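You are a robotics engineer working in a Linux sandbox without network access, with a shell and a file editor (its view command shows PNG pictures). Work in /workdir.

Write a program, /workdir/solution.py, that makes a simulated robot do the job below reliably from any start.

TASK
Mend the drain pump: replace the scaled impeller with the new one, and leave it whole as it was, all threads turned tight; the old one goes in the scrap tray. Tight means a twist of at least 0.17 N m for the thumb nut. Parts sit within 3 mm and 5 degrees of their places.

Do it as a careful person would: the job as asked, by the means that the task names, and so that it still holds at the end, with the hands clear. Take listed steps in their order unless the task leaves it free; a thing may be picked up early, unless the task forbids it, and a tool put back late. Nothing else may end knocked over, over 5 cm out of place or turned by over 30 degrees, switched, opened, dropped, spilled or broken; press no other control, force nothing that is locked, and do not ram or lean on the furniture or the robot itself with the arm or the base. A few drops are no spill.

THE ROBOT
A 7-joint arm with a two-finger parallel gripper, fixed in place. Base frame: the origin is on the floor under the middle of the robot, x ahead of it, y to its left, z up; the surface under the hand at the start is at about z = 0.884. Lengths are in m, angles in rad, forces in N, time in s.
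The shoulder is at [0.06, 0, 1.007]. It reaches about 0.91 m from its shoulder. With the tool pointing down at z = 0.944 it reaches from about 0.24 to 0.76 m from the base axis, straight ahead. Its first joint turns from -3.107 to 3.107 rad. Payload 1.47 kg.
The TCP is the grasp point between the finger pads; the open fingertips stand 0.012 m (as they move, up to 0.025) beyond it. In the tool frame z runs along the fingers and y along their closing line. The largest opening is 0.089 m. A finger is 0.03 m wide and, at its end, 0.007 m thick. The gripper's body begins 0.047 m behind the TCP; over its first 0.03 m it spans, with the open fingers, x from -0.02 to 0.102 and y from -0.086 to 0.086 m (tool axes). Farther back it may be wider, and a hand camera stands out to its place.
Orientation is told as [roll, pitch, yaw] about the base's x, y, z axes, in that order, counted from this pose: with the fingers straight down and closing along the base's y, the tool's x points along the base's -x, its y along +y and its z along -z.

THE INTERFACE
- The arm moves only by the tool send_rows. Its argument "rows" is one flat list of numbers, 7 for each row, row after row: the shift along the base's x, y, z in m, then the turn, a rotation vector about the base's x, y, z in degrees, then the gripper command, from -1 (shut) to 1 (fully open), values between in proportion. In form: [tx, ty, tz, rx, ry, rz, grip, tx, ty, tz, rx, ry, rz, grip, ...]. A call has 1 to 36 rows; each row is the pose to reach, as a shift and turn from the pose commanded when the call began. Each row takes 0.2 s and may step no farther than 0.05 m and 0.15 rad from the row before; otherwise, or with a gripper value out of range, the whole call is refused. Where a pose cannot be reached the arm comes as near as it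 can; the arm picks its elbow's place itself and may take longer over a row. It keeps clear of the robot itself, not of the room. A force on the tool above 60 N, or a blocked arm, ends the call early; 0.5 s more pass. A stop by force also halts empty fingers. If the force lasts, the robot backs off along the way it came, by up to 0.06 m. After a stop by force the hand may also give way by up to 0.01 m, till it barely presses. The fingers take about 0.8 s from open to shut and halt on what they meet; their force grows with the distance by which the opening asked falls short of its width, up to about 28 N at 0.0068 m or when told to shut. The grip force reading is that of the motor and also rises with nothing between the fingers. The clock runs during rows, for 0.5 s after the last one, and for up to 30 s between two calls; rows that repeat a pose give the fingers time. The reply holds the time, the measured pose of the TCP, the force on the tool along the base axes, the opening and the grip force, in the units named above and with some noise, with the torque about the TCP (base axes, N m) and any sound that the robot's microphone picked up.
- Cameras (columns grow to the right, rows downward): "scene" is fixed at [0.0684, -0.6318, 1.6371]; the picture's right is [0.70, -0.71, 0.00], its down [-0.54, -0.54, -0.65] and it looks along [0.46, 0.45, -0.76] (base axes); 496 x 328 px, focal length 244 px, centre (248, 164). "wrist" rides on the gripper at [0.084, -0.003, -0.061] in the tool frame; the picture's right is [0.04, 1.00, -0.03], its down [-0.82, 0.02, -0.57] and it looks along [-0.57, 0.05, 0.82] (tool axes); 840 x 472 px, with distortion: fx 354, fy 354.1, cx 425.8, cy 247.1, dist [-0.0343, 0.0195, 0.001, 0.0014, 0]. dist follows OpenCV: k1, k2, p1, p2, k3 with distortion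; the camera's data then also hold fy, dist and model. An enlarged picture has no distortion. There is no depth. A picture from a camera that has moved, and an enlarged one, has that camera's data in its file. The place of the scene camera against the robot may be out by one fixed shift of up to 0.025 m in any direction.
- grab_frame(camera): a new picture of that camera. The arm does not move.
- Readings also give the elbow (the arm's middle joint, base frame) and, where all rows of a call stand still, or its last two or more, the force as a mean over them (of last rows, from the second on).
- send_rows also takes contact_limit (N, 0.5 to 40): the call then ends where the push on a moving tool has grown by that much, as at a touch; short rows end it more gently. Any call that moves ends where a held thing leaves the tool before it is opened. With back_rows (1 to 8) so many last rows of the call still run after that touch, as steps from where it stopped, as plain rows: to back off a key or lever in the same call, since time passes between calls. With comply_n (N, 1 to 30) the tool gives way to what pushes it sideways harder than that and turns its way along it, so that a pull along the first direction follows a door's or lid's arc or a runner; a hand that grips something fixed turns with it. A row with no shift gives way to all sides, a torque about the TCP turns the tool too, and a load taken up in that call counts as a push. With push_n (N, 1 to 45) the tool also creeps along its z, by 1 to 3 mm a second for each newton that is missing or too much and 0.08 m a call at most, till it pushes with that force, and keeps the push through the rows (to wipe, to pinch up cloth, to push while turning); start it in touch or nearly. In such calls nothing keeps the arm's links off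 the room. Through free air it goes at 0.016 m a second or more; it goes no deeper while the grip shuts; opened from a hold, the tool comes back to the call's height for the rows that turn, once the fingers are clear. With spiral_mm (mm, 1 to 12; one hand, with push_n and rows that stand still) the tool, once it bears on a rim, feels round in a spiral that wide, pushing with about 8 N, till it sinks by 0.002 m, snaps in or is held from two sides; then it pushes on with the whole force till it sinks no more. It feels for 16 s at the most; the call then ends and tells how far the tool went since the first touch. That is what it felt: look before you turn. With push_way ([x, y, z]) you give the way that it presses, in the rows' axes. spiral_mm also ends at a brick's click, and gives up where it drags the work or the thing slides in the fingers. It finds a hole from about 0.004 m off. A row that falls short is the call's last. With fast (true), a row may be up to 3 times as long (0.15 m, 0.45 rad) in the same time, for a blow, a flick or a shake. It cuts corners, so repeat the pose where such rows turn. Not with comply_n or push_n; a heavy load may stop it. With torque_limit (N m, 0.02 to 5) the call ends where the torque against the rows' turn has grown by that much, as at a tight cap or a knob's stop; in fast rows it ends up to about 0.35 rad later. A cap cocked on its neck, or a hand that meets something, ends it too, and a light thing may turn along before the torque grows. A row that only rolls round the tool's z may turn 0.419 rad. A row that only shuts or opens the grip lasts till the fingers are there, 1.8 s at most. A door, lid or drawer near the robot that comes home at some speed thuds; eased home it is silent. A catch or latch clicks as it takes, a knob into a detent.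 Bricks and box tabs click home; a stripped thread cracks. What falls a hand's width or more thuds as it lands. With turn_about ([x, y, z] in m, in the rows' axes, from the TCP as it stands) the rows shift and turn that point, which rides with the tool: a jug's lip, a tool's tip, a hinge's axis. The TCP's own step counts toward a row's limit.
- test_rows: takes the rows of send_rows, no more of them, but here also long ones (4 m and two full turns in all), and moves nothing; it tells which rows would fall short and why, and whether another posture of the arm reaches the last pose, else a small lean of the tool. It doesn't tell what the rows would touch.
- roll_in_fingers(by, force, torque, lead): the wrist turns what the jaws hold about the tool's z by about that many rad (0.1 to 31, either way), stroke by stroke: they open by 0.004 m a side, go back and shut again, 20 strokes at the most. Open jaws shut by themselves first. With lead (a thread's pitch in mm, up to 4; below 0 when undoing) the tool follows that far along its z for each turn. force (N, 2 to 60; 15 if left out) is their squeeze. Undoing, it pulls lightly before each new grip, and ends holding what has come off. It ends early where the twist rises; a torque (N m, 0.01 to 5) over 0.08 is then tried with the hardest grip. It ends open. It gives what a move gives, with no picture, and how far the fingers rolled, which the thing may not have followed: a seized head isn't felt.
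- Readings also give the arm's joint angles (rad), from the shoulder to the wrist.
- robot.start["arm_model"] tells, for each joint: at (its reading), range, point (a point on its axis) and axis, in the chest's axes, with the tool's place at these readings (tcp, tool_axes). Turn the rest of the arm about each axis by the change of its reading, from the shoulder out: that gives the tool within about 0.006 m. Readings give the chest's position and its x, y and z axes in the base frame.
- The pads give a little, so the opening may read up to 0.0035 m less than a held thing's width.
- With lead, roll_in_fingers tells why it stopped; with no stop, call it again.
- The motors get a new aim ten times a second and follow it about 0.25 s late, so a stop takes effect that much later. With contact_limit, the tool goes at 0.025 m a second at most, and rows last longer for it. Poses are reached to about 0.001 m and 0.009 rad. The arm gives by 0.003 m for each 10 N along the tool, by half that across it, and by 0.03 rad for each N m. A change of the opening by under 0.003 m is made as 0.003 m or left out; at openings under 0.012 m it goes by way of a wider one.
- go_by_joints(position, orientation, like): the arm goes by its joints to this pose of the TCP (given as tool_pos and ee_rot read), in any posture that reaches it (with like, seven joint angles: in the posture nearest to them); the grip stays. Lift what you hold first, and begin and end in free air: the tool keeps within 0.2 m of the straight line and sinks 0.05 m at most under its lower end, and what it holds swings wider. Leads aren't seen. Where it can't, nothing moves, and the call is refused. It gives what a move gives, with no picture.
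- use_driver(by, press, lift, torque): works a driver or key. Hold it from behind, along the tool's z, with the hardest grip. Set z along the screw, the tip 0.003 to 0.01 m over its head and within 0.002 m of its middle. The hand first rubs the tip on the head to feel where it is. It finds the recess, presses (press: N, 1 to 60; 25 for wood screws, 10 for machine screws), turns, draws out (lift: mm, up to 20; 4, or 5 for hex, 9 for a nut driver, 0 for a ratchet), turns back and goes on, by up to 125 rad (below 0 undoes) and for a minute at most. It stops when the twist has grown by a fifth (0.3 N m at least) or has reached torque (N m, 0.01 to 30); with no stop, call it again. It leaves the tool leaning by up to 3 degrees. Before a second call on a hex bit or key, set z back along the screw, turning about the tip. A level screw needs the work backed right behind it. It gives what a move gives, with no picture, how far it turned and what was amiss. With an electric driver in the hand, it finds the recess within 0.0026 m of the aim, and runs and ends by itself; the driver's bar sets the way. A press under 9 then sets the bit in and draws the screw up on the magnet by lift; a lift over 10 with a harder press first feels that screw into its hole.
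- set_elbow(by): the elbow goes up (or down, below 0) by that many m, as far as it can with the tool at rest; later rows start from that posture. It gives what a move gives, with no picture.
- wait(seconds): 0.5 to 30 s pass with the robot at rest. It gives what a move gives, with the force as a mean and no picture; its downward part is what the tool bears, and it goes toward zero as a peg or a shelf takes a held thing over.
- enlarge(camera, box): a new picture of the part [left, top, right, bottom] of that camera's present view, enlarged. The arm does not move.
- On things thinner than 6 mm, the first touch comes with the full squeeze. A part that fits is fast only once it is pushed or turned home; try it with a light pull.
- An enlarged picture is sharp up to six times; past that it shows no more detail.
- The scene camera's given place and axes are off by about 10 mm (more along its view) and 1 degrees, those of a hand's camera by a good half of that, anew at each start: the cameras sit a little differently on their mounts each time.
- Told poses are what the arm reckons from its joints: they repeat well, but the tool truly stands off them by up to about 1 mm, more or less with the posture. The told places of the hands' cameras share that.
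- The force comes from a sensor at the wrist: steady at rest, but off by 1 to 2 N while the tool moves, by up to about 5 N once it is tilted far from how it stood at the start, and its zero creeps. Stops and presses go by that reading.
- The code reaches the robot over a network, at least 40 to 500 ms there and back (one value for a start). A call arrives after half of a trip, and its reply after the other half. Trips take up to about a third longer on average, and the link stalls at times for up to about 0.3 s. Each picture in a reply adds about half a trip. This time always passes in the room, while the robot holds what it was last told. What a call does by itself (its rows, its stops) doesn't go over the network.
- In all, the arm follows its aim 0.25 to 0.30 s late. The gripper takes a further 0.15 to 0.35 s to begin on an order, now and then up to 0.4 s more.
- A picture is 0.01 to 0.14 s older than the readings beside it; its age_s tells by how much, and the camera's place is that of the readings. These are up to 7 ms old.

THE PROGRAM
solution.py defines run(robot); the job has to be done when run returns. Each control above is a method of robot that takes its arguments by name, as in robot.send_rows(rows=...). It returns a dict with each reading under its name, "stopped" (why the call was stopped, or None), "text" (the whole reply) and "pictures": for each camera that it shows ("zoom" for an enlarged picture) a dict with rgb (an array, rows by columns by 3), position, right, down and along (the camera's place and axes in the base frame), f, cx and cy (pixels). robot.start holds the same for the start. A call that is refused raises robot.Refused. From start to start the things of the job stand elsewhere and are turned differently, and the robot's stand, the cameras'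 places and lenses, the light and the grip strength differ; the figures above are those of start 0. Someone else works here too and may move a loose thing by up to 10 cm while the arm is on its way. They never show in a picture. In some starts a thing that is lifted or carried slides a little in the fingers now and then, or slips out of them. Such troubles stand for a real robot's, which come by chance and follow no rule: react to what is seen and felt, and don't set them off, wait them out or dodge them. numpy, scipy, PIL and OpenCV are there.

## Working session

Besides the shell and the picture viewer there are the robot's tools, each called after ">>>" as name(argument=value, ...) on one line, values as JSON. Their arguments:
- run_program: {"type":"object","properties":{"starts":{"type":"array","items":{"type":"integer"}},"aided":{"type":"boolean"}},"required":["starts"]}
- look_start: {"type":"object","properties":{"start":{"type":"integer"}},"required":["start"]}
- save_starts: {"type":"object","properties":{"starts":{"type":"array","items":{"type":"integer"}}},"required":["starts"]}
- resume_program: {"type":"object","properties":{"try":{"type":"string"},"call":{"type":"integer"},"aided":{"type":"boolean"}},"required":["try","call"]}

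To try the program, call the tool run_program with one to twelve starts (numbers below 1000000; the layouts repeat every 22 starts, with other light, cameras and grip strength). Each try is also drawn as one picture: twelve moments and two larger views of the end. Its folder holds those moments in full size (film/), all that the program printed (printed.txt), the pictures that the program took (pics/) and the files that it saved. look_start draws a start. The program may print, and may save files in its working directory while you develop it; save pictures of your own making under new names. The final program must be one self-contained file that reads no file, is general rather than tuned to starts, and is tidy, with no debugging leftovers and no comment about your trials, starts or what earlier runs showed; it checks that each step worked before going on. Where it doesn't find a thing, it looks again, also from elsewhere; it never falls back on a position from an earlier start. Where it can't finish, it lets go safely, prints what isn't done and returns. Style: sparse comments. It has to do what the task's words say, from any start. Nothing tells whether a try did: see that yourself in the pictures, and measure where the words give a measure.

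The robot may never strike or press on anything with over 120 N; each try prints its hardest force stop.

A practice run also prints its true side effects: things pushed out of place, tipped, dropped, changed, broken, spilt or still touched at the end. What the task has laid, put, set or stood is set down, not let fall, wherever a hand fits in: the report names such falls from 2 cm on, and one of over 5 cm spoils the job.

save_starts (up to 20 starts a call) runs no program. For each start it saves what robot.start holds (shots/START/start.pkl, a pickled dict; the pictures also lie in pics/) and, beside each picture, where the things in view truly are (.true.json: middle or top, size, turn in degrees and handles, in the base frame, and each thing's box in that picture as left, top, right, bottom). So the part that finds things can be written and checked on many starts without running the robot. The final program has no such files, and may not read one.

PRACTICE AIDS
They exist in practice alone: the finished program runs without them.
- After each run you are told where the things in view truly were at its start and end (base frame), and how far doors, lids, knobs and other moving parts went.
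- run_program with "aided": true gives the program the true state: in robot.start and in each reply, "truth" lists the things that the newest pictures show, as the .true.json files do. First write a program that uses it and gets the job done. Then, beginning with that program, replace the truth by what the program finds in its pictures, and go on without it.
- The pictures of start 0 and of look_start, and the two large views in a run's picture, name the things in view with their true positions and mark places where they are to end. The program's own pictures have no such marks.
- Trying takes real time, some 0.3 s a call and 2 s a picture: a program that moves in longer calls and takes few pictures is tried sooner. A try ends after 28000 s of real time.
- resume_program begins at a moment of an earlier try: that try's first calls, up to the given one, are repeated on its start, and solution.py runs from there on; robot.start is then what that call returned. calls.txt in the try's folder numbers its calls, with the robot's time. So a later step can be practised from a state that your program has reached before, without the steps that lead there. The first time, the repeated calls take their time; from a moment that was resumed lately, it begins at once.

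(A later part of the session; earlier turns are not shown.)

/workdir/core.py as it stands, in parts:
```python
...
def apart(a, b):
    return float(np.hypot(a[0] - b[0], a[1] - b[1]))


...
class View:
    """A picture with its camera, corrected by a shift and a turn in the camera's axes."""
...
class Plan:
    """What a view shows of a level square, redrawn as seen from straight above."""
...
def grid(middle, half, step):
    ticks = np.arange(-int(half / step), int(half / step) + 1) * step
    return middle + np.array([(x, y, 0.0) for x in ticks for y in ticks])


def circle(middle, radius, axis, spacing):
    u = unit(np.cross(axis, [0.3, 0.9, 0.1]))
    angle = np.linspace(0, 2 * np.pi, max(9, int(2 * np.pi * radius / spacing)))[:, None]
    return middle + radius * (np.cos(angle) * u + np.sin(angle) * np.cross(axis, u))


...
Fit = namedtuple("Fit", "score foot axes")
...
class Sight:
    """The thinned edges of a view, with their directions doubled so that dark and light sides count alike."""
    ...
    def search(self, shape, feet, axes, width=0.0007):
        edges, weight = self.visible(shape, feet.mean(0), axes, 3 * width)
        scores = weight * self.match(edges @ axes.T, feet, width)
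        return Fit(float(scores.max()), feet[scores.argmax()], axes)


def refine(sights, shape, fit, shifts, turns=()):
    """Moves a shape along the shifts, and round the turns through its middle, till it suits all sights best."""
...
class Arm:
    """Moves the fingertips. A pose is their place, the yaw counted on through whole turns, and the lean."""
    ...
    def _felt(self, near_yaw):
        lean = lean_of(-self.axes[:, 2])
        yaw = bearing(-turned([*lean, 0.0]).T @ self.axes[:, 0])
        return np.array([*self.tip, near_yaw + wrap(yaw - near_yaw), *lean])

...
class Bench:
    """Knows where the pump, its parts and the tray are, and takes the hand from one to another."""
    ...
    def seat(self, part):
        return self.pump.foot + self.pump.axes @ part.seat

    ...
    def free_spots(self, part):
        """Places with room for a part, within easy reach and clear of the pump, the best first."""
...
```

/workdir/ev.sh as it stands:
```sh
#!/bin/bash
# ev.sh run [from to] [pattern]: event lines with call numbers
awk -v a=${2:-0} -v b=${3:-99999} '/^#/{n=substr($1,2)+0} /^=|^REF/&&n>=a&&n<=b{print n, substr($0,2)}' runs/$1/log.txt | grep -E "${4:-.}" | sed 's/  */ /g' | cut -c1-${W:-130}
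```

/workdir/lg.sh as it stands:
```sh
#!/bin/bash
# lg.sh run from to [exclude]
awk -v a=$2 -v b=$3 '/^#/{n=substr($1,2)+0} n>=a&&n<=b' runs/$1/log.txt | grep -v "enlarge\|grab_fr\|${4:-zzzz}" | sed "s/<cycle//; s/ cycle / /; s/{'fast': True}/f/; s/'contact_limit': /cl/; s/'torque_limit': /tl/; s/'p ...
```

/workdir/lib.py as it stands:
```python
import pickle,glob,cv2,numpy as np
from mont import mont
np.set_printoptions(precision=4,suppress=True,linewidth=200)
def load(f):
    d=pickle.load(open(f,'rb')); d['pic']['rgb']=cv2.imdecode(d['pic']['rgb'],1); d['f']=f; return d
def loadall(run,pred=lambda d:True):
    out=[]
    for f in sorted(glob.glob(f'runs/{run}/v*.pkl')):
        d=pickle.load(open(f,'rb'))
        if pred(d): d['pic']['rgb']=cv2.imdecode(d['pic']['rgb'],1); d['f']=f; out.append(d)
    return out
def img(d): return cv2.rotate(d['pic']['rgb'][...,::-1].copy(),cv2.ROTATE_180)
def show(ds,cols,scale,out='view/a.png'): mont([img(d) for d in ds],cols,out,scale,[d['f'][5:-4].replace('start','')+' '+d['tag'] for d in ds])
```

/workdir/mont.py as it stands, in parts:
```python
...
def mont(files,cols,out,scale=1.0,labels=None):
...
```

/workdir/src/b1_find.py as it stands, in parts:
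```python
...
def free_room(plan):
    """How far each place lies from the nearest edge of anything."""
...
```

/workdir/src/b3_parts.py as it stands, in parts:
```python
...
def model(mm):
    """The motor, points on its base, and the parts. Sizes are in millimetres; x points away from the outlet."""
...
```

>>> run_program(starts=[17,6,14,10], aided=true)

```text
start 17: the program ran to its end; ended at 361 s after 197 calls; force stops 0; side effects: pump housing is still touched; picture: runs/013_start17/film.png
truly, at the start (base frame, m): new impeller middle [0.441, -0.252, 0.892], turned -160.0 degrees; pump housing middle [0.556, -0.24, 0.959], turned -115.0 degrees; clamp plate middle [0.58, -0.251, 0.972], turned -115.0 degrees; thumb nut middle [0.607, -0.263, 0.981], turned 122.0 degrees; thumb nut middle [0.57, -0.21, 0.981], turned -8.0 degrees; thumb nut middle [0.543, -0.269, 0.981], turned -49.0 degrees; pump scrap top [0.486, -0.447, 0.887], turned -22.0 degrees
truly, at the end (base frame, m): new impeller middle [0.441, -0.252, 0.892], turned -160.0 degrees; pump housing middle [0.557, -0.239, 0.994], turned -115.0 degrees; clamp plate middle [0.581, -0.251, 1.007], turned -115.0 degrees; thumb nut middle [0.599, -0.097, 0.896], turned 140.0 degrees; thumb nut middle [0.407, -0.142, 0.887], turned 0.0 degrees; thumb nut middle [0.447, -0.076, 0.887], turned 103.0 degrees; scaled impeller middle [0.574, -0.247, 0.942], turned -115.0 degrees; pump scrap top [0.487, -0.447, 0.887], turned -22.0 degrees; pump motor middle [0.574, -0.247, 0.93], turned -115.0 degrees; pump parts board middle [0.562, -0.253, 0.878], turned -121.0 degrees; scrap tray middle [0.487, -0.447, 0.895], turned -22.0 degrees; pump leaflet middle [0.855, -0.307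, 1.006], turned -121.0 degrees; dosing cup middle [0.615, -0.508, 0.906], turned -121.0 degrees; measuring jug middle [0.63, -0.607, 0.939], turned -16.0 degrees; lantern switch middle [0.828, 0.027, 0.887], turned to -0.0 degrees (shut 0.0, open 60.0); lantern battery lid middle [0.869, 0.005, 0.923], turned to -0.0 degrees (shut 0.0, open 85.0)
truly, parts that move: lantern battery lid turns from 0 (shut) to 85 (open) degrees: -0 at the start, -0 to -0 on the way, -0 at the end; lantern switch turns from 0 (shut) to 60 (open) degrees: -0 at the start, -0 to -0 on the way, -0 at the end
Trying again: there is no room for the housing with its clamp plate
Trying again: there is no room for the housing with its clamp plate
Trying again: there is no room for the housing with its clamp plate
Trying again: there is no room for the housing with its clamp plate
Trying again: there is no room for the housing with its clamp plate
Trying again: there is no room for the housing with its clamp plate
Trying again: there is no room for the housing with its clamp plate
Giving up: there is no room for the housing with its clamp plate. Not done: take off the housing with its clamp plate; take off the shaft cap; put the scaled impeller in the scrap tray; fit the new impeller; fit the shaft cap; fit the housing with its clamp plate; screw on the thumb nut; screw on the thumb nut; screw on the thumb nut; turn the thumb nuts tight; put the pump back in its place.
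The hand is not clear yet: there is no room for the housing with its clamp plate
The hand is not clear yet: there is no room for the housing with its clamp plate
The hand is not clear yet: there is no room for the housing with its clamp plate

start 6: the program ran to its end; ended at 517 s after 262 calls; force stops 0; side effects: pump housing is still touched; picture: runs/013_start6/film.png
truly, at the start (base frame, m): new impeller middle [0.434, -0.381, 0.908], turned 173.0 degrees; pump housing middle [0.479, -0.452, 0.976], turned -154.0 degrees; clamp plate middle [0.49, -0.476, 0.99], turned -154.0 degrees; thumb nut middle [0.504, -0.504, 0.999], turned -154.0 degrees; thumb nut middle [0.508, -0.437, 0.999], turned 90.0 degrees; thumb nut middle [0.449, -0.466, 0.999], turned -36.0 degrees; pump scrap top [0.328, -0.614, 0.902], turned -56.0 degrees; pump motor middle [0.487, -0.469, 0.947], turned -154.0 degrees; rechargeable battery middle [0.757, -0.169, 0.9], turned -149.0 degrees; pump parts board middle [0.49, -0.464, 0.894], turned -146.0 degrees; rechargeable battery middle [0.784, -0.152, 0.9], turned -149.0 degrees; battery tray middle [0.798, -0.144, 0.897], turned -149.0 degrees; rechargeable battery middle [0.811, -0.135, 0.9], turned -149.0 degrees; rechargeable battery middle [0.839, -0.119, 0.9], turned -149.0 degrees
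truly, at the end (base frame, m): new impeller middle [0.412, -0.275, 0.899], turned 179.0 degrees; pump housing middle [0.458, -0.428, 1.012], turned -153.0 degrees; clamp plate middle [0.47, -0.452, 1.026], turned -153.0 degrees; thumb nut middle [0.331, -0.339, 0.903], turned 84.0 degrees; thumb nut middle [0.268, -0.382, 0.903], turned -38.0 degrees; thumb nut middle [0.483, -0.237, 0.903], turned -69.0 degrees; scaled impeller middle [0.467, -0.445, 0.959], turned -153.0 degrees; pump scrap top [0.329, -0.615, 0.902], turned -56.0 degrees; pump motor middle [0.466, -0.445, 0.947], turned -153.0 degrees; pump parts board middle [0.49, -0.465, 0.894], turned -146.0 degrees; scrap tray middle [0.329, -0.615, 0.911], turned -56.0 degrees; dosing cup middle [0.43, -0.718, 0.922], turned -146.0 degrees; pump leaflet middle [0.703, -0.642, 1.022], turned -149.0 degrees
truly, parts that move: lantern battery lid turns from 0 (shut) to 85 (open) degrees: -0 at the start, -0 to -0 on the way, -0 at the end; lantern switch turns from 0 (shut) to 60 (open) degrees: -0 at the start, -0 to -0 on the way, -0 at the end
Trying again: there is no room for the housing with its clamp plate
Trying again: there is no room for the housing with its clamp plate
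Trying again: there is no room for the housing with its clamp plate
Trying again: there is no room for the housing with its clamp plate
Trying again: there is no room for the housing with its clamp plate
Trying again: there is no room for the housing with its clamp plate
Trying again: there is no room for the housing with its clamp plate
Giving up: there is no room for the housing with its clamp plate. Not done: take off the housing with its clamp plate; take off the shaft cap; put the scaled impeller in the scrap tray; fit the new impeller; fit the shaft cap; fit the housing with its clamp plate; screw on the thumb nut; screw on the thumb nut; screw on the thumb nut; turn the thumb nuts tight; put the pump back in its place.
The hand is not clear yet: there is no room for the housing with its clamp plate
The hand is not clear yet: there is no room for the housing with its clamp plate
The hand is not clear yet: there is no room for the housing with its clamp plate

start 14: the program ran to its end; ended at 1839 s after 1307 calls; force stops 0; side effects: none; picture: runs/013_start14/film.png
truly, at the start (base frame, m): new impeller middle [0.538, -0.291, 0.901], turned 75.0 degrees; pump housing middle [0.496, -0.4, 0.965], turned -118.0 degrees; clamp plate middle [0.518, -0.412, 0.978], turned -118.0 degrees; thumb nut middle [0.543, -0.425, 0.986], turned 70.0 degrees; thumb nut middle [0.51, -0.373, 0.986], turned 167.0 degrees; thumb nut middle [0.481, -0.428, 0.987], turned -52.0 degrees; pump scrap top [0.444, -0.603, 0.896], turned 52.0 degrees
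truly, at the end (base frame, m): pump housing middle [0.495, -0.4, 0.965], turned -119.0 degrees; clamp plate middle [0.517, -0.413, 0.978], turned -119.0 degrees; thumb nut middle [0.542, -0.427, 0.986], turned -177.0 degrees; thumb nut middle [0.51, -0.373, 0.986], turned 105.0 degrees; thumb nut middle [0.48, -0.428, 0.986], turned -117.0 degrees; scaled impeller middle [0.446, -0.599, 0.905], turned 134.0 degrees; pump scrap top [0.447, -0.605, 0.896], turned 52.0 degrees; pump motor middle [0.51, -0.409, 0.938], turned -119.0 degrees; pump parts board middle [0.536, -0.421, 0.888], turned -133.0 degrees; scrap tray middle [0.447, -0.605, 0.904], turned 52.0 degrees
truly, parts that move: lantern battery lid turns from 0 (shut) to 85 (open) degrees: -0 at the start, -0 to -0 on the way, -0 at the end; lantern switch turns from 0 (shut) to 60 (open) degrees: -0 at the start, -0 to -0 on the way, -0 at the end
The pump is mended.

start 10: the program ran to its end; ended at 1333 s after 712 calls; force stops 0; side effects: none; picture: runs/013_start10/film.png
truly, at the start (base frame, m): new impeller middle [0.719, 0.155, 0.901], turned -43.0 degrees; pump housing middle [0.597, 0.051, 0.967], turned -81.0 degrees; clamp plate middle [0.622, 0.055, 0.98], turned -81.0 degrees; thumb nut middle [0.652, 0.06, 0.989], turned -103.0 degrees; thumb nut middle [0.591, 0.083, 0.99], turned 29.0 degrees; thumb nut middle [0.601, 0.019, 0.99], turned 24.0 degrees; pump scrap top [0.706, -0.108, 0.895], turned -81.0 degrees; pump motor middle [0.615, 0.054, 0.939], turned -81.0 degrees; pump parts board middle [0.634, 0.07, 0.887], turned -84.0 degrees; scrap tray middle [0.706, -0.108, 0.904], turned -81.0 degrees
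truly, at the end (base frame, m): pump housing middle [0.601, 0.055, 0.967], turned -82.0 degrees; clamp plate middle [0.627, 0.058, 0.98], turned -83.0 degrees; thumb nut middle [0.656, 0.062, 0.989], turned 85.0 degrees; thumb nut middle [0.596, 0.087, 0.989], turned 41.0 degrees; thumb nut middle [0.604, 0.023, 0.989], turned -19.0 degrees; scaled impeller middle [0.704, -0.104, 0.905], turned 178.0 degrees; pump scrap top [0.708, -0.107, 0.895], turned -81.0 degrees; pump motor middle [0.619, 0.057, 0.939], turned -83.0 degrees; pump parts board middle [0.635, 0.071, 0.887], turned -84.0 degrees; scrap tray middle [0.708, -0.107, 0.904], turned -81.0 degrees
truly, parts that move: lantern switch turns from 0 (shut) to 60 (open) degrees: -0 at the start, -0 to -0 on the way, -0 at the end; lantern battery lid turns from 0 (shut) to 85 (open) degrees: -0 at the start, -0 to -0 on the way, -0 at the end
The pump is mended.
```

```bash
cd /workdir; ./ev.sh 013_start14 0 9999 "TROUBLE|STEP|INSERTED|WRENCH|CROSS|REF" | cut -c1-110 | awk '{printf "%s%s", ($2=="STEP"?"\n":" | "), $0}' | cut -c1-2600; echo; ./ev.sh 013_start10 0 9999 "TROUBLE|STEP|INSERTED|WRENCH|CROSS|REF" | cut -c1-110 | awk '{printf "%s%s", ($2=="STEP"?"\n":" | "), $0}' | cut -c1-1500
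cat >> vt.py <<'E'
def bench_of(d):
    i=d['info'];b=Bench.__new__(Bench); b.mm=i['mm']; b.board=i['board']; b.motor,b.base,b.parts=model(b.mm); *b.nuts,b.housing,b.cap,b.old,b.new=b.parts
    b.pump=Fit(*i['pump']); b.home=Fit(*i['home']); b.tray=i['tray']; b.held=None if i['held'] is None else b.parts[i['held']]; b.hold=i['hold'] and Fit(*i['hold'])
    for p,(s,l,f) in zip(b.parts,i['parts']): p.seated,p.lost,p.fit=s,l,f and Fit(*f)
    a=b.arm=Arm.__new__(Arm); a.reading=d['reading']; a.correction=d['corr']; a.pose=a._felt(0.0)
    return b
def pic(run,n): return load('runs/%s/v%04d.pkl'%(run,n))
def sight_of(d,p): return Sight(View(d['pic'],d['corr']),p,bench_of(d).arm.fingers)
E
cat > t_room.py <<'E'
from vt import *
ims=[]
for st in (17,6,14,10):
    d=[d for d in loadall(f'013_start{st}',lambda d:d['tag']=='survey') if d['info']['parts'][3][0]][-1];b=bench_of(d)
    v=View(d['pic'],d['corr']);b.plan=Plan(v,b.pump.foot,0.36,0.002);b.room=free_room(b.plan)
    im=b.plan.rgb[...,::-1].astype(np.uint8).copy();im[b.room==0]//=2;im[b.room==0,0]=255
    for p in b.free_spots(b.housing): cv2.circle(im,tuple(((p-b.plan.corner)[:2]/.002).astype(int).tolist()),30,(0,0,255),1)
    ims.append(im[::-1])
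mont(ims,4,'view/a.png',1)
E
python t_room.py
```

```text
17 STEP seek new impeller | 25 CROSS new impel 0.66 [537.7 -290.9 892.3] y0.0 t0.0
25 STEP remove thumb nut | 48 WRENCH 0 1 -2 1 0 0
80 STEP remove thumb nut | 104 WRENCH 1 1 2 1 2 2
138 STEP remove thumb nut | 162 WRENCH 2 1 1 1 1 1
189 STEP remove housing with its clamp plate
207 STEP remove shaft cap
225 STEP scrap scaled impeller
247 STEP refit new impeller | 265 INSERTED new impel [-0.1 -0.3 -0.1]
270 STEP refit shaft cap | 285 INSERTED shaft cap [ 0.3 -0.4 1.3]
299 STEP refit housing with its clamp plate | 315 INSERTED housing w [ 0.3 -0.2 -0.4]
323 STEP screw_on thumb nut | 347 INSERTED thumb nut [ 0.1 -0.3 2.2]
376 STEP screw_on thumb nut | 393 INSERTED thumb nut [0.3 0.2 2.5]
413 STEP screw_on thumb nut | 434 INSERTED thumb nut [-0.7 -0.3 2.2]
454 STEP tighten  | 484 WRENCH 0 -1 6 2 0 19 20 16 13 16 15 17 14 8 8 4 | 511 WRENCH 0 -1 5 -1 6 22 18 11 9 17 10 10 6 0 | 537 WRENCH 0 -1 6 8 20 7 5 4 4 -8 -9 24 | 566 WRENCH 0 -1 18 23 11 24 6 14 16 5 15 15 7 0 10 25 | 589 WRENCH 1 -1 0 2 0 0 -2 -4 1 1 | 613 WRENCH 1 -1 0 -3 -5 -3 -5 -3 3 2 | 637 WRENCH 1 -1 0 3 -4 -5 6 -5 -4 -4 | 661 WRENCH 1 -1 0 1 -4 4 -4 4 0 -2 | 684 WRENCH 1 -1 0 0 -1 3 0 0 1 1 | 708 WRENCH 1 -1 1 2 0 0 0 1 1 1 | 732 WRENCH 1 -1 1 1 2 3 -1 2 3 2 | 756 WRENCH 1 -1 2 2 1 0 1 3 2 1 | 780 WRENCH 1 -1 2 2 2 3 -1 2 3 2 | 803 WRENCH 1 -1 1 1 2 2 1 2 2 4 | 826 WRENCH 1 -1 3 2 2 2 3 3 2 2 | 848 WRENCH 1 -1 0 3 2 3 1 3 3 0 | 871 WRENCH 1 -1 2 5 7 4 4 7 5 9 | 898 WRENCH 1 -1 6 12 17 17 15 17 16 17 19 21 38 | 921 WRENCH 2 -1 1 2 2 1 2 1 2 0 | 945 WRENCH 2 -1 -1 0 1 1 0 1 1 1 | 969 WRENCH 2 -1 1 2 2 2 2 1 2 1 | 993 WRENCH 2 -1 1 2 2 1 2 1 2 1 | 1017 WRENCH 2 -1 2 2 2 1 2 1 1 1 | 1041 WRENCH 2 -1 2 3 2 2 0 1 3 2 | 1065 WRENCH 2 -1 0 1 0 1 2 1 2 1 | 1089 WRENCH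 2 -1 1 2 -1 2 1 0 2 1 | 1113 WRENCH 2 -1 0 -1 1 2 1 1 1 1 | 1137 WRENCH 2 -1 1 0 0 0 0 0 1 1 | 1160 WRENCH 2 -1 -1 0 0 0 1 0 0 0 | 1183 WRENCH 2 -1 1 -1 0 0 1 -1 2 2 | 1206 WRENCH 2 -1 1 2 2 2 -1 1 5 10 | 1226 WRENCH 2 -1 -7 10 15 33 31 | 1245 WRENCH 0 -1 4 -5 28 37 | 1270 WRENCH 1 -1 25 23 23 18 15 14 10 1 5 37 | 1289 WRENCH 2 -1 6 -7 11 39
1291 STEP put_back 


17 STEP seek new impeller | 25 CROSS new impel 0.68 [719.6 154.9 892.6] y0.0 t0.0
25 STEP remove thumb nut | 47 WRENCH 0 1 2 2 2 2
79 STEP remove thumb nut | 102 WRENCH 1 1 2 2 1 1
129 STEP remove thumb nut | 153 WRENCH 2 1 3 2 3 3
180 STEP remove housing with its clamp plate
198 STEP remove shaft cap
242 STEP scrap scaled impeller
264 STEP refit new impeller | 281 INSERTED new impel [ 0.1 -0.5 -0.1]
290 STEP refit shaft cap | 305 INSERTED shaft cap [0.4 0.1 1.2]
319 STEP refit housing with its clamp plate | 337 INSERTED housing w [ 0.5 -0.1 0.3]
345 STEP screw_on thumb nut | 362 INSERTED thumb nut [-0.2 -0. 3. ]
391 STEP screw_on thumb nut | 407 INSERTED thumb nut [-0. -0.1 2.8]
433 STEP screw_on thumb nut | 450 INSERTED thumb nut [-0. -0.5 2.8]
476 STEP tighten  | 500 WRENCH 0 -1 8 0 25 42 | 524 WRENCH 1 -1 2 3 3 -1 2 6 9 5 | 550 WRENCH 1 -1 10 11 15 13 17 13 9 11 2 12 | 579 WRENCH 1 -1 15 11 16 12 14 17 14 18 18 21 22 24 29 29 | 602 WRENCH 2 -1 -1 0 1 1 0 2 0 1 | 625 WRENCH 2 -1 0 1 1 1 2 6 7 12 | 652 WRENCH 2 -1 -7 14 17 16 17 20 20 21 26 28 28 32 33 | 670 WRENCH 0 -1 9 1 20 37 | 688 WRENCH 1 -1 33 42 | 705 WRENCH 2 -1 39
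707 STEP put_back 
```

View /workdir/view/a.png

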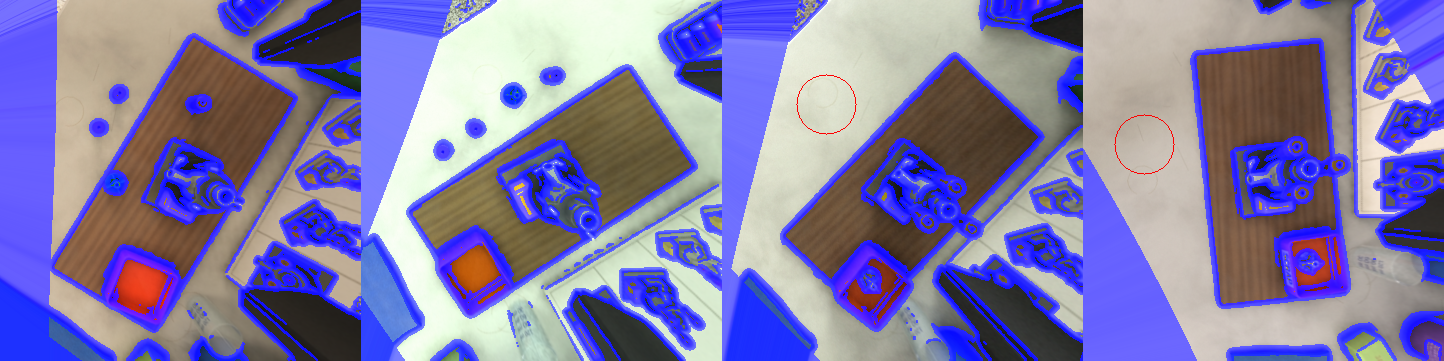

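```bash
cd /workdir && sed -i 's/s\/<cycle\/\/;/s\/<[a-z_]*\/\/;/' lg.sh && ./lg.sh 013_start14 394 413; ./lg.sh 013_start14 458 476; ./lg.sh 013_start14 488 498; cat > t_w.py <<'E'
from vt import *
run=sys.argv[1];a=int(sys.argv[2]);z=int(sys.argv[3])
for d in loadall(run,lambda d:d['tag'].startswith('check_pump')):
    n=int(d['f'][-8:-4])
    if not a<=n<=z: continue
    b=bench_of(d);N=[t for t in d['truth'] if t['name']=='thumb nut']
    print(n,[min(N,key=lambda t:apart(t['centre'],b.seat(k)))['yaw'] for k in b.nuts],[t['yaw'] for t in d['truth'] if t['name']=='clamp plate'],end='; ')
E
python t_w.py 013_start14 454 600; python t_w.py 013_start14 1200 1400
```

```text
#394 t728 screw_on {'fast': True, tl0.13} p 507.8 -370.1 996.6 y-0.14 F 1.8 0.2 -0.1 Tz 0.00 o 22.0 g28
#395 t729 grip p 507.3 -370.5 996.7 y-0.14 M 0.8 -0.2 -0.1 Tz 0.01 o 31.7 g0
#396 t731 travel f p 508.2 -370.9 1011.6 y-0.14 M 0.1 -0.3 -0.2 Tz 0.01 o 31.7 g0
=PUMP True 0.29 [1.0 1.6 0.0] y0.3 t0.0
#398 t735 spin f p 511.1 -370.4 995.8 y-1.23 F 0.0 -0.6 0.1 Tz 0.02 o 31.7 g0
#399 t737 grip p 509.7 -371.1 995.7 y-1.23 M -0.7 -0.5 0.2 Tz 0.00 o 24.1 g28
#400 t740 spin {'fast': True, tl0.13} p 510.8 -370.2 995.1 y-0.15 F 2.1 -0.2 -0.1 Tz -0.01 o 23.8 g28
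#401 t745 spin f p 510.2 -370.3 996.1 y-1.23 F 0.2 -0.3 -0.3 Tz 0.01 o 31.0 g0
#402 t746 grip p 510.1 -370.5 996.3 y-1.24 M 0.0 -0.3 -0.2 Tz 0.02 o 23.8 g28
#403 t749 spin {'fast': True, tl0.13} p 510.5 -370.1 995.7 y-0.15 F -1.9 1.8 0.2 Tz 0.04 o 22.0 g28
#404 t754 spin f p 510.7 -370.9 995.6 y-1.23 F 0.1 -0.5 -0.2 Tz 0.01 o 31.7 g0
#405 t755 grip p 510.5 -370.3 995.9 y-1.23 M 0.7 -0.2 -0.2 Tz 0.02 o 23.8 g28
#406 t760 spin {'fast': True, tl0.13} p 510.5 -370.5 995.4 y-0.15 F 0.0 0.0 0.0 Tz 0.05 o 24.1 g28
#407 t764 spin f p 510.5 -370.8 995.3 y-1.23 F 0.1 -0.5 -0.4 Tz 0.01 o 32.0 g0
#408 t765 grip p 510.6 -370.7 995.6 y-1.23 M 0.2 -0.4 -0.3 Tz 0.01 o 23.8 g28
#409 t767 spin {tl0.1} p 510.4 -370.7 995.6 y-1.56 F 0.0 -0.6 -0.2 Tz -0.03 o 22.3 g28 STOP5
#410 t768 spin f p 510.7 -370.5 995.4 y-1.23 F 0.2 -0.5 -0.2 Tz 0.01 o 31.7 g0
#411 t770 grip p 510.6 -370.6 995.5 y-1.23 M -0.0 -0.5 -0.2 Tz 0.06 o 24.1 g29
#412 t775 spin {tl0.1} p 510.1 -370.4 995.3 y-2.81 F 0.4 -0.4 -0.3 Tz 0.03 o 24.1 g28 STOP15
#413 t776 grip p 510.1 -370.4 995.3 y-2.81 M 0.2 -0.4 -0.3 Tz 0.01 o 31.0 g0
=STEP screw_on thumb nut
#458 t872 travel f p 542.5 -424.2 1011.5 y3.08 M 0.3 -0.3 -0.2 Tz 0.00 o 32.0 g0
=PUMP True 0.41 [-0.1 1.6 0.0] y-0.9 t0.0
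#460 t874 wrench p 542.3 -424.1 1006.1 y3.08 M 0.1 -0.3 -0.3 Tz 0.00 o 32.0 g0
#461 t876 lower {cl3} p 543.0 -423.8 991.5 y3.08 F 0.3 -0.5 0.0 Tz 0.00 o 32.0 g0
#462 t877 grip p 543.0 -423.9 991.5 y3.08 M 0.4 -0.6 0.0 Tz 0.11 o 24.1 g28
#463 t879 press p 543.0 -423.9 991.5 y3.08 M 0.1 -0.3 2.9 Tz 0.09 o 24.1 g28
#464 t880 press p 543.0 -423.9 991.5 y3.08 M -0.3 0.0 5.4 Tz 0.09 o 24.1 g28
#465 t881 press p 543.0 -423.9 991.4 y3.09 M -0.8 0.4 7.8 Tz 0.08 o 24.1 g28
#466 t882 press p 543.0 -423.9 991.4 y3.09 M -1.0 0.6 9.0 Tz 0.11 o 24.1 g28
#467 t883 press p 543.0 -423.9 991.3 y3.09 M -1.1 0.7 10.0 Tz 0.11 o 24.1 g28
#468 t884 wrench p 543.2 -424.0 990.9 y3.04 F -1.3 1.1 9.6 Tz 0.06 o 24.1 g28
#469 t885 wrench p 543.5 -424.2 990.1 y2.92 F 0.0 -1.7 8.9 Tz 0.02 o 23.0 g28
#470 t886 wrench p 542.9 -424.0 989.4 y2.80 F 0.9 -1.2 7.7 Tz 0.00 o 22.3 g28
#471 t887 wrench p 543.3 -424.1 988.9 y2.69 F 0.0 -0.2 7.0 Tz 0.19 o 22.7 g28
#472 t888 wrench p 543.0 -424.1 988.9 y2.63 F 0.0 -1.6 6.7 Tz 0.20 o 22.7 g28
#473 t888 wrench p 543.1 -424.1 988.7 y2.58 F 0.0 -2.1 6.8 Tz 0.16 o 23.0 g28
#474 t889 wrench p 542.8 -424.0 988.5 y2.53 F 0.0 -1.9 6.8 Tz 0.13 o 23.8 g28
#475 t890 wrench p 542.9 -424.2 988.2 y2.48 F 0.4 -1.6 5.9 Tz 0.16 o 23.8 g28
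#476 t891 wrench p 542.9 -424.1 988.0 y2.43 F -0.7 0.7 6.3 Tz 0.15 o 24.1 g28
#488 t904 lower {cl3} p 542.3 -423.4 991.7 y3.09 F 0.0 -0.4 -0.1 Tz 0.00 o 32.0 g0
#489 t906 grip p 542.3 -423.6 991.8 y3.09 M 0.2 -0.8 0.0 Tz 0.01 o 24.1 g28
#490 t907 press p 542.3 -423.6 991.8 y3.09 M -0.2 -0.5 2.8 Tz -0.01 o 24.1 g28
#491 t908 press p 542.2 -423.6 991.8 y3.10 M -0.5 -0.2 5.2 Tz -0.01 o 24.1 g28
#492 t910 press p 542.2 -423.5 991.8 y3.10 M -1.0 0.2 7.5 Tz 0.05 o 24.1 g28
#493 t911 press p 542.2 -423.5 991.7 y3.10 M -1.6 0.8 9.4 Tz 0.10 o 24.1 g28
#494 t912 press p 542.3 -423.5 991.6 y3.10 M -2.0 1.2 11.6 Tz 0.05 o 24.1 g28
#495 t913 wrench p 542.7 -423.5 991.2 y3.05 F -1.5 1.0 11.1 Tz 0.05 o 23.8 g28
#496 t914 wrench p 542.8 -423.5 990.1 y2.93 F -1.3 0.7 9.4 Tz -0.01 o 23.0 g27
#497 t914 wrench p 543.0 -423.8 989.4 y2.81 F -1.2 -0.2 9.1 Tz 0.06 o 22.0 g28
#498 t915 wrench p 542.8 -423.7 988.6 y2.69 F -1.4 0.3 8.0 Tz 0.22 o 22.7 g28
459 [40.0, -5.0, 113.0] [-119.0]; 486 [45.0, -5.0, 121.0] [-119.0]; 513 [54.0, 1.0, 124.0] [-119.0]; 539 [60.0, 1.0, 124.0] [-121.0]; 568 [57.0, 1.0, 123.0] [-123.0]; 591 [70.0, -48.0, 116.0] [-123.0]; 1208 [178.0, 99.0, -113.0] [-125.0]; 1228 [178.0, 99.0, -123.0] [-125.0]; 1247 [177.0, 99.0, -124.0] [-126.0]; 1272 [175.0, 97.0, -125.0] [-127.0]; 1291 [174.0, 96.0, -126.0] [-128.0]; 1297 [174.0, 96.0, -126.0] [-128.0]; 1305 [-177.0, 105.0, -117.0] [-119.0]; 
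```

```bash
cd /workdir && python t_w.py 013_start14 376 1210 | sed 's/\.0//g; s/, / /g'; echo; python t_w.py 013_start10 391 800 | sed 's/\.0//g; s/, / /g'; echo; ./lg.sh 013_start14 348 376 "grip\|travel" | grep tl0; ./lg.sh 013_start10 363 476 "grip\|travel" | grep "tl0.1}\|STOP\|STEP"; cat > t_h.py <<'E'
from vt import *
def nut_heights(run,ns):
    D=[pic(run,n) for n in ns];b=bench_of(D[-1]);out=[]
    for k in b.nuts:
        E=[sight_of(d,b.seat(k)) for d in D]
        F=refine(E,k.shape,E[-1].search(k.shape,grid(b.seat(k),0.004,0.001),np.eye(3)),np.eye(3));out.append('%.2f(%.2f)'%((F.foot[2]-b.seat(k)[2])*1e3,F.score))
    return out
if __name__=='__main__':
  for run in sys.argv[1:]:
    ns=[int(d['f'][-8:-4]) for d in loadall(run,lambda d:d['tag'].startswith('check_pump<over_nut'))]
    print(run,nut_heights(run,ns[-2:]))
E
python t_h.py 013_start14 013_start10
```

```text
397 [10 -121 10] [-117]; 438 [22 -17 23] [-118]; 459 [40 -5 113] [-119]; 486 [45 -5 121] [-119]; 513 [54 1 124] [-119]; 539 [60 1 124] [-121]; 568 [57 1 123] [-123]; 591 [70 -48 116] [-123]; 615 [85 -96 116] [-123]; 639 [94 -141 116] [-123]; 663 [109 174 116] [-123]; 686 [125 129 116] [-123]; 710 [141 84 116] [-123]; 734 [151 39 116] [-123]; 758 [163 -6 116] [-123]; 782 [168 -51 116] [-123]; 805 [170 -97 115] [-124]; 828 [175 -142 115] [-124]; 850 [178 173 115] [-124]; 873 [179 129 115] [-124]; 900 [178 99 115] [-124]; 923 [178 99 68] [-124]; 947 [178 99 23] [-125]; 971 [178 99 -22] [-125]; 995 [178 99 -67] [-124]; 1019 [178 99 -113] [-125]; 1043 [178 99 -158] [-125]; 1067 [178 99 157] [-125]; 1091 [178 99 113] [-125]; 1115 [178 99 68] [-125]; 1139 [178 99 23] [-125]; 1162 [178 99 -23] [-125]; 1185 [178 99 -68] [-125]; 1208 [178 99 -113] [-125]; 
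411 [69 -162 69] [-79]; 454 [90 171 153] [-79]; 482 [88 175 113] [-79]; 502 [87 174 113] [-80]; 526 [87 129 116] [-80]; 552 [87 81 117] [-81]; 581 [86 43 116] [-82]; 604 [86 43 66] [-82]; 627 [86 43 21] [-82]; 654 [86 43 -16] [-82]; 672 [85 43 -16] [-82]; 690 [85 41 -17] [-83]; 707 [85 41 -19] [-83]; 
#348 t607 screw_on {'fast': True, tl0.13} p 543.6 -423.7 995.8 y-0.18 F 1.4 -1.6 -0.1 Tz 0.04 o 23.8 g28
#354 t619 spin {'fast': True, tl0.13} p 543.2 -423.4 994.2 y-0.18 F -0.7 0.1 -0.2 Tz 0.03 o 22.3 g28
#357 t628 spin {'fast': True, tl0.13} p 543.8 -423.7 995.9 y-0.18 F 0.8 -0.7 2.3 Tz 0.00 o 23.8 g28
#360 t638 spin {'fast': True, tl0.13} p 543.5 -423.5 995.5 y-0.18 F 0.2 -0.5 0.0 Tz -0.01 o 23.8 g28
#363 t651 spin {tl0.1} p 543.2 -423.9 995.0 y0.72 F 0.0 -0.4 -0.2 Tz -0.01 o 22.0 g28
#366 t664 spin {tl0.1} p 543.1 -424.3 994.9 y0.72 F -2.5 0.1 -0.1 Tz 0.03 o 24.1 g28
#369 t677 spin {tl0.1} p 543.6 -423.9 994.7 y0.72 F 0.3 -0.4 0.0 Tz -0.01 o 22.3 g28
#372 t690 spin {tl0.1} p 543.2 -424.0 995.4 y2.75 F -0.1 -0.2 0.0 Tz -0.04 o 24.1 g28 STOP20
#375 t695 spin {tl0.1} p 543.3 -423.9 995.3 y-1.53 F -0.3 -0.4 -0.1 Tz -0.04 o 23.8 g28 STOP3
#378 t734 spin {tl0.1} p 654.3 60.7 998.6 y1.54 F 0.9 0.5 -0.5 Tz 0.00 o 24.5 g28
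#381 t747 spin {tl0.1} p 654.0 60.9 998.6 y1.54 F -0.4 0.4 0.1 Tz -0.01 o 24.5 g28
#384 t762 spin {tl0.1} p 655.2 61.4 998.9 y1.54 F 0.4 0.8 0.1 Tz 0.00 o 24.0 g28
#387 t772 spin {tl0.1} p 654.1 60.1 999.5 y-1.81 F 0.2 -0.4 -0.2 Tz 0.01 o 24.5 g28 STOP13
#390 t776 spin {tl0.1} p 654.9 61.7 999.9 y-0.48 F 0.6 0.7 0.0 Tz -0.06 o 24.7 g28 STOP2
=STEP screw_on thumb nut
#406 t808 lower {cl2} p 593.0 83.2 1000.5 y-0.39 F -1.0 0.3 -0.8 Tz 0.00 o 22.8 g28 STOP7
#423 t864 spin {tl0.1} p 593.4 82.6 999.0 y1.59 F -2.3 -1.1 -0.3 Tz 0.02 o 24.7 g28
#426 t881 spin {tl0.1} p 593.4 83.5 998.8 y1.59 F 1.2 2.3 -0.1 Tz 0.04 o 23.3 g28
#429 t889 spin {tl0.1} p 593.3 83.0 999.3 y-0.74 F -0.2 0.7 -0.2 Tz 0.01 o 24.7 g28 STOP4
#432 t896 spin {tl0.1} p 593.4 83.7 999.3 y-1.38 F -0.5 0.0 0.6 Tz 0.01 o 23.3 g28 STOP9
=STEP screw_on thumb nut
#447 t925 lower {cl2} p 605.1 20.3 1000.7 y-0.51 F -0.3 0.1 -0.2 Tz -0.01 o 24.0 g28 STOP7
#449 t928 lower {cl2} p 605.1 20.6 1000.7 y-0.50 F 0.0 -0.1 0.1 Tz 0.00 o 24.0 g28 STOP2
#466 t980 spin {tl0.1} p 605.9 20.8 998.6 y1.48 F -0.1 0.3 0.0 Tz 0.02 o 24.5 g28
#469 t993 spin {tl0.1} p 605.3 20.0 999.5 y1.48 F -1.9 -1.4 0.4 Tz 0.02 o 24.5 g28
#472 t1004 spin {tl0.1} p 605.7 20.4 999.4 y-2.27 F -0.8 0.3 -0.3 Tz -0.04 o 23.3 g28 STOP16
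#475 t1009 spin {tl0.1} p 605.8 20.1 999.3 y-0.75 F -0.3 0.6 -0.1 Tz -0.04 o 23.3 g28 STOP3
=STEP tighten 
013_start14 ['-0.76(0.47)', '-0.79(0.47)', '-1.62(0.53)']
013_start10 ['-1.36(0.62)', '-1.48(0.53)', '-1.88(0.59)']
```

```bash
cd /workdir && ./lg.sh 013_start14 237 247 | cut -c1-110; ./lg.sh 013_start14 281 299 | cut -c1-110;  ./lg.sh 013_start10 203 235 | grep -v "pry_cap" | cut -c1-110; grep -h "pop" runs/013_start1[04]/log.txt | cut -c1-60; for s in 17 6; do ./ev.sh 013_start$s 0 999 WRENCH; done; for s in 14 10; do ./ev.sh 013_start$s 0 9999 PUMP | awk '{printf "%s ", $4}'; echo;  ./ev.sh 013_start$s 0 9999 "CONFIRM" | sed 's/.*CONFIRM \(...\).*\(True\|False\) \([0-9.]*\).*floor/\1 \3/' | tr '\n' ';'; echo; done
```

```text
#237 t442 travel f p 409.7 -551.0 1009.9 y-0.36 M -0.0 -0.2 0.0 Tz 0.02 o 12.2 g28
#239 t444 travel f p 442.0 -594.9 924.6 y-0.36 M 0.1 -0.5 -0.2 Tz 0.01 o 12.2 g28
#240 t447 lower {cl2.0} p 441.8 -595.2 911.7 y-0.36 F -0.2 0.0 0.5 Tz 0.02 o 12.2 g28 STOP10
#241 t448 lower p 441.8 -595.3 911.7 y-0.36 M 0.0 -0.5 1.8 Tz 0.02 o 12.2 g28
=RELEASE scaled im from seat [ -68.1 -190.4 -42.5] push 2.0
#242 t449 press p 441.7 -595.1 911.7 y-0.36 M -0.0 -0.4 1.1 Tz 0.02 o 12.2 g28
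#243 t450 grip p 441.7 -595.1 911.6 y-0.36 M -0.2 -0.3 0.2 Tz 0.02 o 24.5 g0
#244 t452 release p 441.4 -594.1 945.9 y-0.36 F -0.2 -0.3 0.1 Tz 0.02 o 24.5 g0
=CONFIRM scaled im True 0.70 [441.5 -596.1 897.5] y-141.4 t0.0 floor 4.9
#246 t454 travel f p 416.3 -554.7 996.7 y-0.36 M -0.4 0.2 0.1 Tz 0.02 o 24.5 g0
=STEP refit new impeller
#281 t511 travel f p 511.1 -407.8 984.0 y1.63 M -0.1 -0.5 -0.2 Tz 0.02 o 13.0 g28
=HOLD shaft cap 0.50 [-2.0 0.2 4.7] y140.0 t178.4
=PUMP True 0.65 [-0.0 0.6 0.0] y0.8 t0.0
#283 t512 line_up p 511.6 -409.4 973.2 y1.63 M -0.2 -0.3 -0.1 Tz 0.01 o 13.0 g28
=LINED [ 0. 0.1 -0.4]
#284 t514 lower {cl2} p 511.9 -409.7 965.7 y1.63 F -0.2 -0.1 0.4 Tz 0.02 o 13.0 g28 STOP6
#285 t516 lower p 511.9 -409.9 965.6 y1.63 M -0.1 -0.2 1.8 Tz 0.02 o 13.0 g28
=INSERTED shaft cap [ 0.3 -0.4 1.3]
#286 t517 press p 511.7 -409.6 965.6 y1.63 M -0.2 -0.3 5.1 Tz 0.02 o 13.0 g28
#287 t518 press p 511.9 -409.9 965.5 y1.63 M -0.8 0.5 7.6 Tz 0.02 o 13.0 g28
#288 t519 press p 511.8 -409.8 965.5 y1.63 M -0.5 -0.3 9.9 Tz 0.02 o 13.0 g28
#289 t520 press p 511.8 -409.8 965.4 y1.63 M -1.1 0.3 12.6 Tz 0.03 o 13.0 g28
#290 t522 press p 511.8 -409.8 965.4 y1.63 M -1.5 0.8 14.0 Tz 0.02 o 13.0 g28
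#291 t523 refit p 511.8 -409.8 965.4 y1.63 M -1.4 0.7 13.9 Tz 0.02 o 13.0 g28
=RELEASE shaft cap from seat [ 0.4 -0.4 1.1] push 14.1
#292 t524 press p 511.8 -409.7 965.5 y1.63 M -0.0 -0.6 9.0 Tz 0.02 o 13.0 g28
#293 t525 press p 512.0 -409.9 965.5 y1.63 M -0.7 0.3 6.3 Tz 0.02 o 13.0 g28
#294 t527 press p 511.7 -409.4 965.6 y1.63 M 0.1 -0.8 3.8 Tz 0.02 o 13.0 g28
#295 t528 press p 511.7 -409.5 965.6 y1.63 M -0.1 -0.3 2.6 Tz 0.02 o 13.0 g28
#296 t529 press p 511.6 -409.4 965.7 y1.63 M -0.1 -0.3 0.9 Tz 0.02 o 13.0 g28
#297 t530 grip p 511.6 -409.4 965.6 y1.63 M -0.1 -0.3 0.1 Tz 0.02 o 24.1 g0
#298 t532 release p 511.7 -408.9 1000.8 y1.63 F -0.1 -0.2 -0.2 Tz 0.02 o 24.1 g0
=PUMP True 0.59 [0.1 0.7 0.0] y0.8 t0.0
=STEP refit housing with its clamp plate
#203 t414 travel f p 616.0 53.8 1016.0 y2.25 M 0.5 0.2 -0.4 Tz 0.00 o 24.7 g0
=PUMP True 0.63 [0.9 -0.3 0.0] y-0.1 t0.0
#205 t416 take_off p 615.9 53.8 984.1 y2.25 M 0.2 0.1 -0.7 Tz 0.01 o 24.7 g0
#206 t418 lower {cl3} p 615.9 54.6 964.6 y2.25 F -0.1 0.0 0.1 Tz 0.01 o 24.7 g0
#207 t420 grip p 615.8 54.5 964.7 y2.25 M -0.5 -0.2 0.2 Tz 0.00 o 13.2 g28
#208 t424 draw_off p 615.3 54.4 972.5 y2.25 M 0.1 -0.0 -4.2 Tz 0.00 o 13.2 g28
#209 t426 draw_off p 616.2 54.3 964.9 y2.25 F 0.0 -0.3 -3.6 Tz 0.00 o 13.2 g28
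#210 t427 grip p 616.3 54.3 965.2 y2.25 M -0.1 -0.4 -1.0 Tz 0.01 o 25.2 g0
#211 t429 travel f p 615.8 54.3 1015.8 y2.25 M -0.0 0.3 -0.1 Tz 0.00 o 25.2 g0
=PUMP True 0.62 [1.8 -0.4 0.0] y-0.2 t0.0
#215 t437 grip p 609.2 59.3 963.4 y2.60 M 0.4 -0.3 0.3 Tz 0.01 o 13.2 g28
#226 t453 grip p 606.7 60.2 961.2 y2.60 M 1.0 -0.6 1.4 Tz -0.04 o 24.5 g0
#228 t457 travel f p 616.8 54.5 1016.5 y2.25 M 0.0 0.2 0.2 Tz 0.00 o 24.5 g0
=PUMP True 0.60 [3.0 -0.5 0.0] y0.2 t0.0
#230 t459 take_off p 618.1 53.2 984.5 y2.25 M 0.3 0.2 -0.6 Tz 0.00 o 24.5 g0
#231 t461 lower {cl3} p 617.8 54.0 965.1 y2.25 F 0.1 -0.2 -0.1 Tz 0.00 o 24.5 g0
#232 t463 grip p 617.9 53.9 965.2 y2.25 M -0.1 -0.2 -0.2 Tz 0.00 o 12.7 g28
#233 t466 draw_off p 617.9 53.7 973.2 y2.25 M -0.3 0.3 -0.2 Tz -0.01 o 12.7 g28
#234 t468 lift_clear p 617.8 53.9 987.5 y2.25 M 0.2 0.0 -0.1 Tz -0.01 o 12.7 g28
=HOLD shaft cap 0.56 [-0.2 0.0 2.0] y-60.2 t179.4
=PUMP True 0.68 [3.0 -0.6 0.0] y0.2 t0.0
#225 t451 pry_cap<take_off   p 606.6 60.4 962.1 r 0.002 0.75
#216 t406 draw_off<take_off   p 511.8 -407.9 970.0 r -0.002 
48 WRENCH 0 1 5 5 4 4
103 WRENCH 1 1 2 4 3 3
159 WRENCH 2 1 1 2 -1 3
87 WRENCH 0 1 4 4 3 2
153 WRENCH 1 1 2 1 2 2
214 WRENCH 2 1 3 1 -2 2
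0.52 0.61 0.53 0.59 0.50 0.62 0.49 0.62 0.59 0.63 0.58 0.66 0.65 0.60 0.65 0.59 0.62 0.54 0.61 0.51 0.37 0.29 0.52 0.37 0.41 0.42 0.41 0.42 0.43 0.46 0.46 0.47 0.47 0.47 0.48 0.47 0.47 0.48 0.47 0.47 0.47 0.47 0.45 0.46 0.45 0.46 0.45 0.45 0.46 0.45 0.45 0.45 0.44 0.43 0.43 0.43 0.44 0.44 0.44 0.45 0.46 0.47 
thu 0.69 -9.6;thu 0.68 -9.5;thu 0.67 -9.5;hou 0.46 -8.2;sha 0.91 2.7;sca 0.70 4.9;new 0.73 -0.3;sha 0.88 2.7;hou 0.46 -8.2;thu 0.65 -9.6;thu 0.67 -9.5;thu 0.67 -9.5;
0.54 0.65 0.55 0.58 0.54 0.60 0.54 0.65 0.63 0.62 0.60 0.68 0.60 0.69 0.70 0.65 0.68 0.65 0.68 0.51 0.61 0.49 0.37 0.33 0.55 0.39 0.46 0.45 0.47 0.46 0.42 0.42 0.42 0.46 0.45 0.41 0.47 
thu 0.71 -0.9;thu 0.68 -9.5;thu 0.68 -9.6;hou 0.50 -8.9;sha 0.91 2.0;sca 0.71 5.3;new 0.78 -0.3;sha 0.87 2.0;hou 0.48 -8.9;thu 0.71 -0.9;thu 0.64 -9.5;thu 0.69 -9.6;
```

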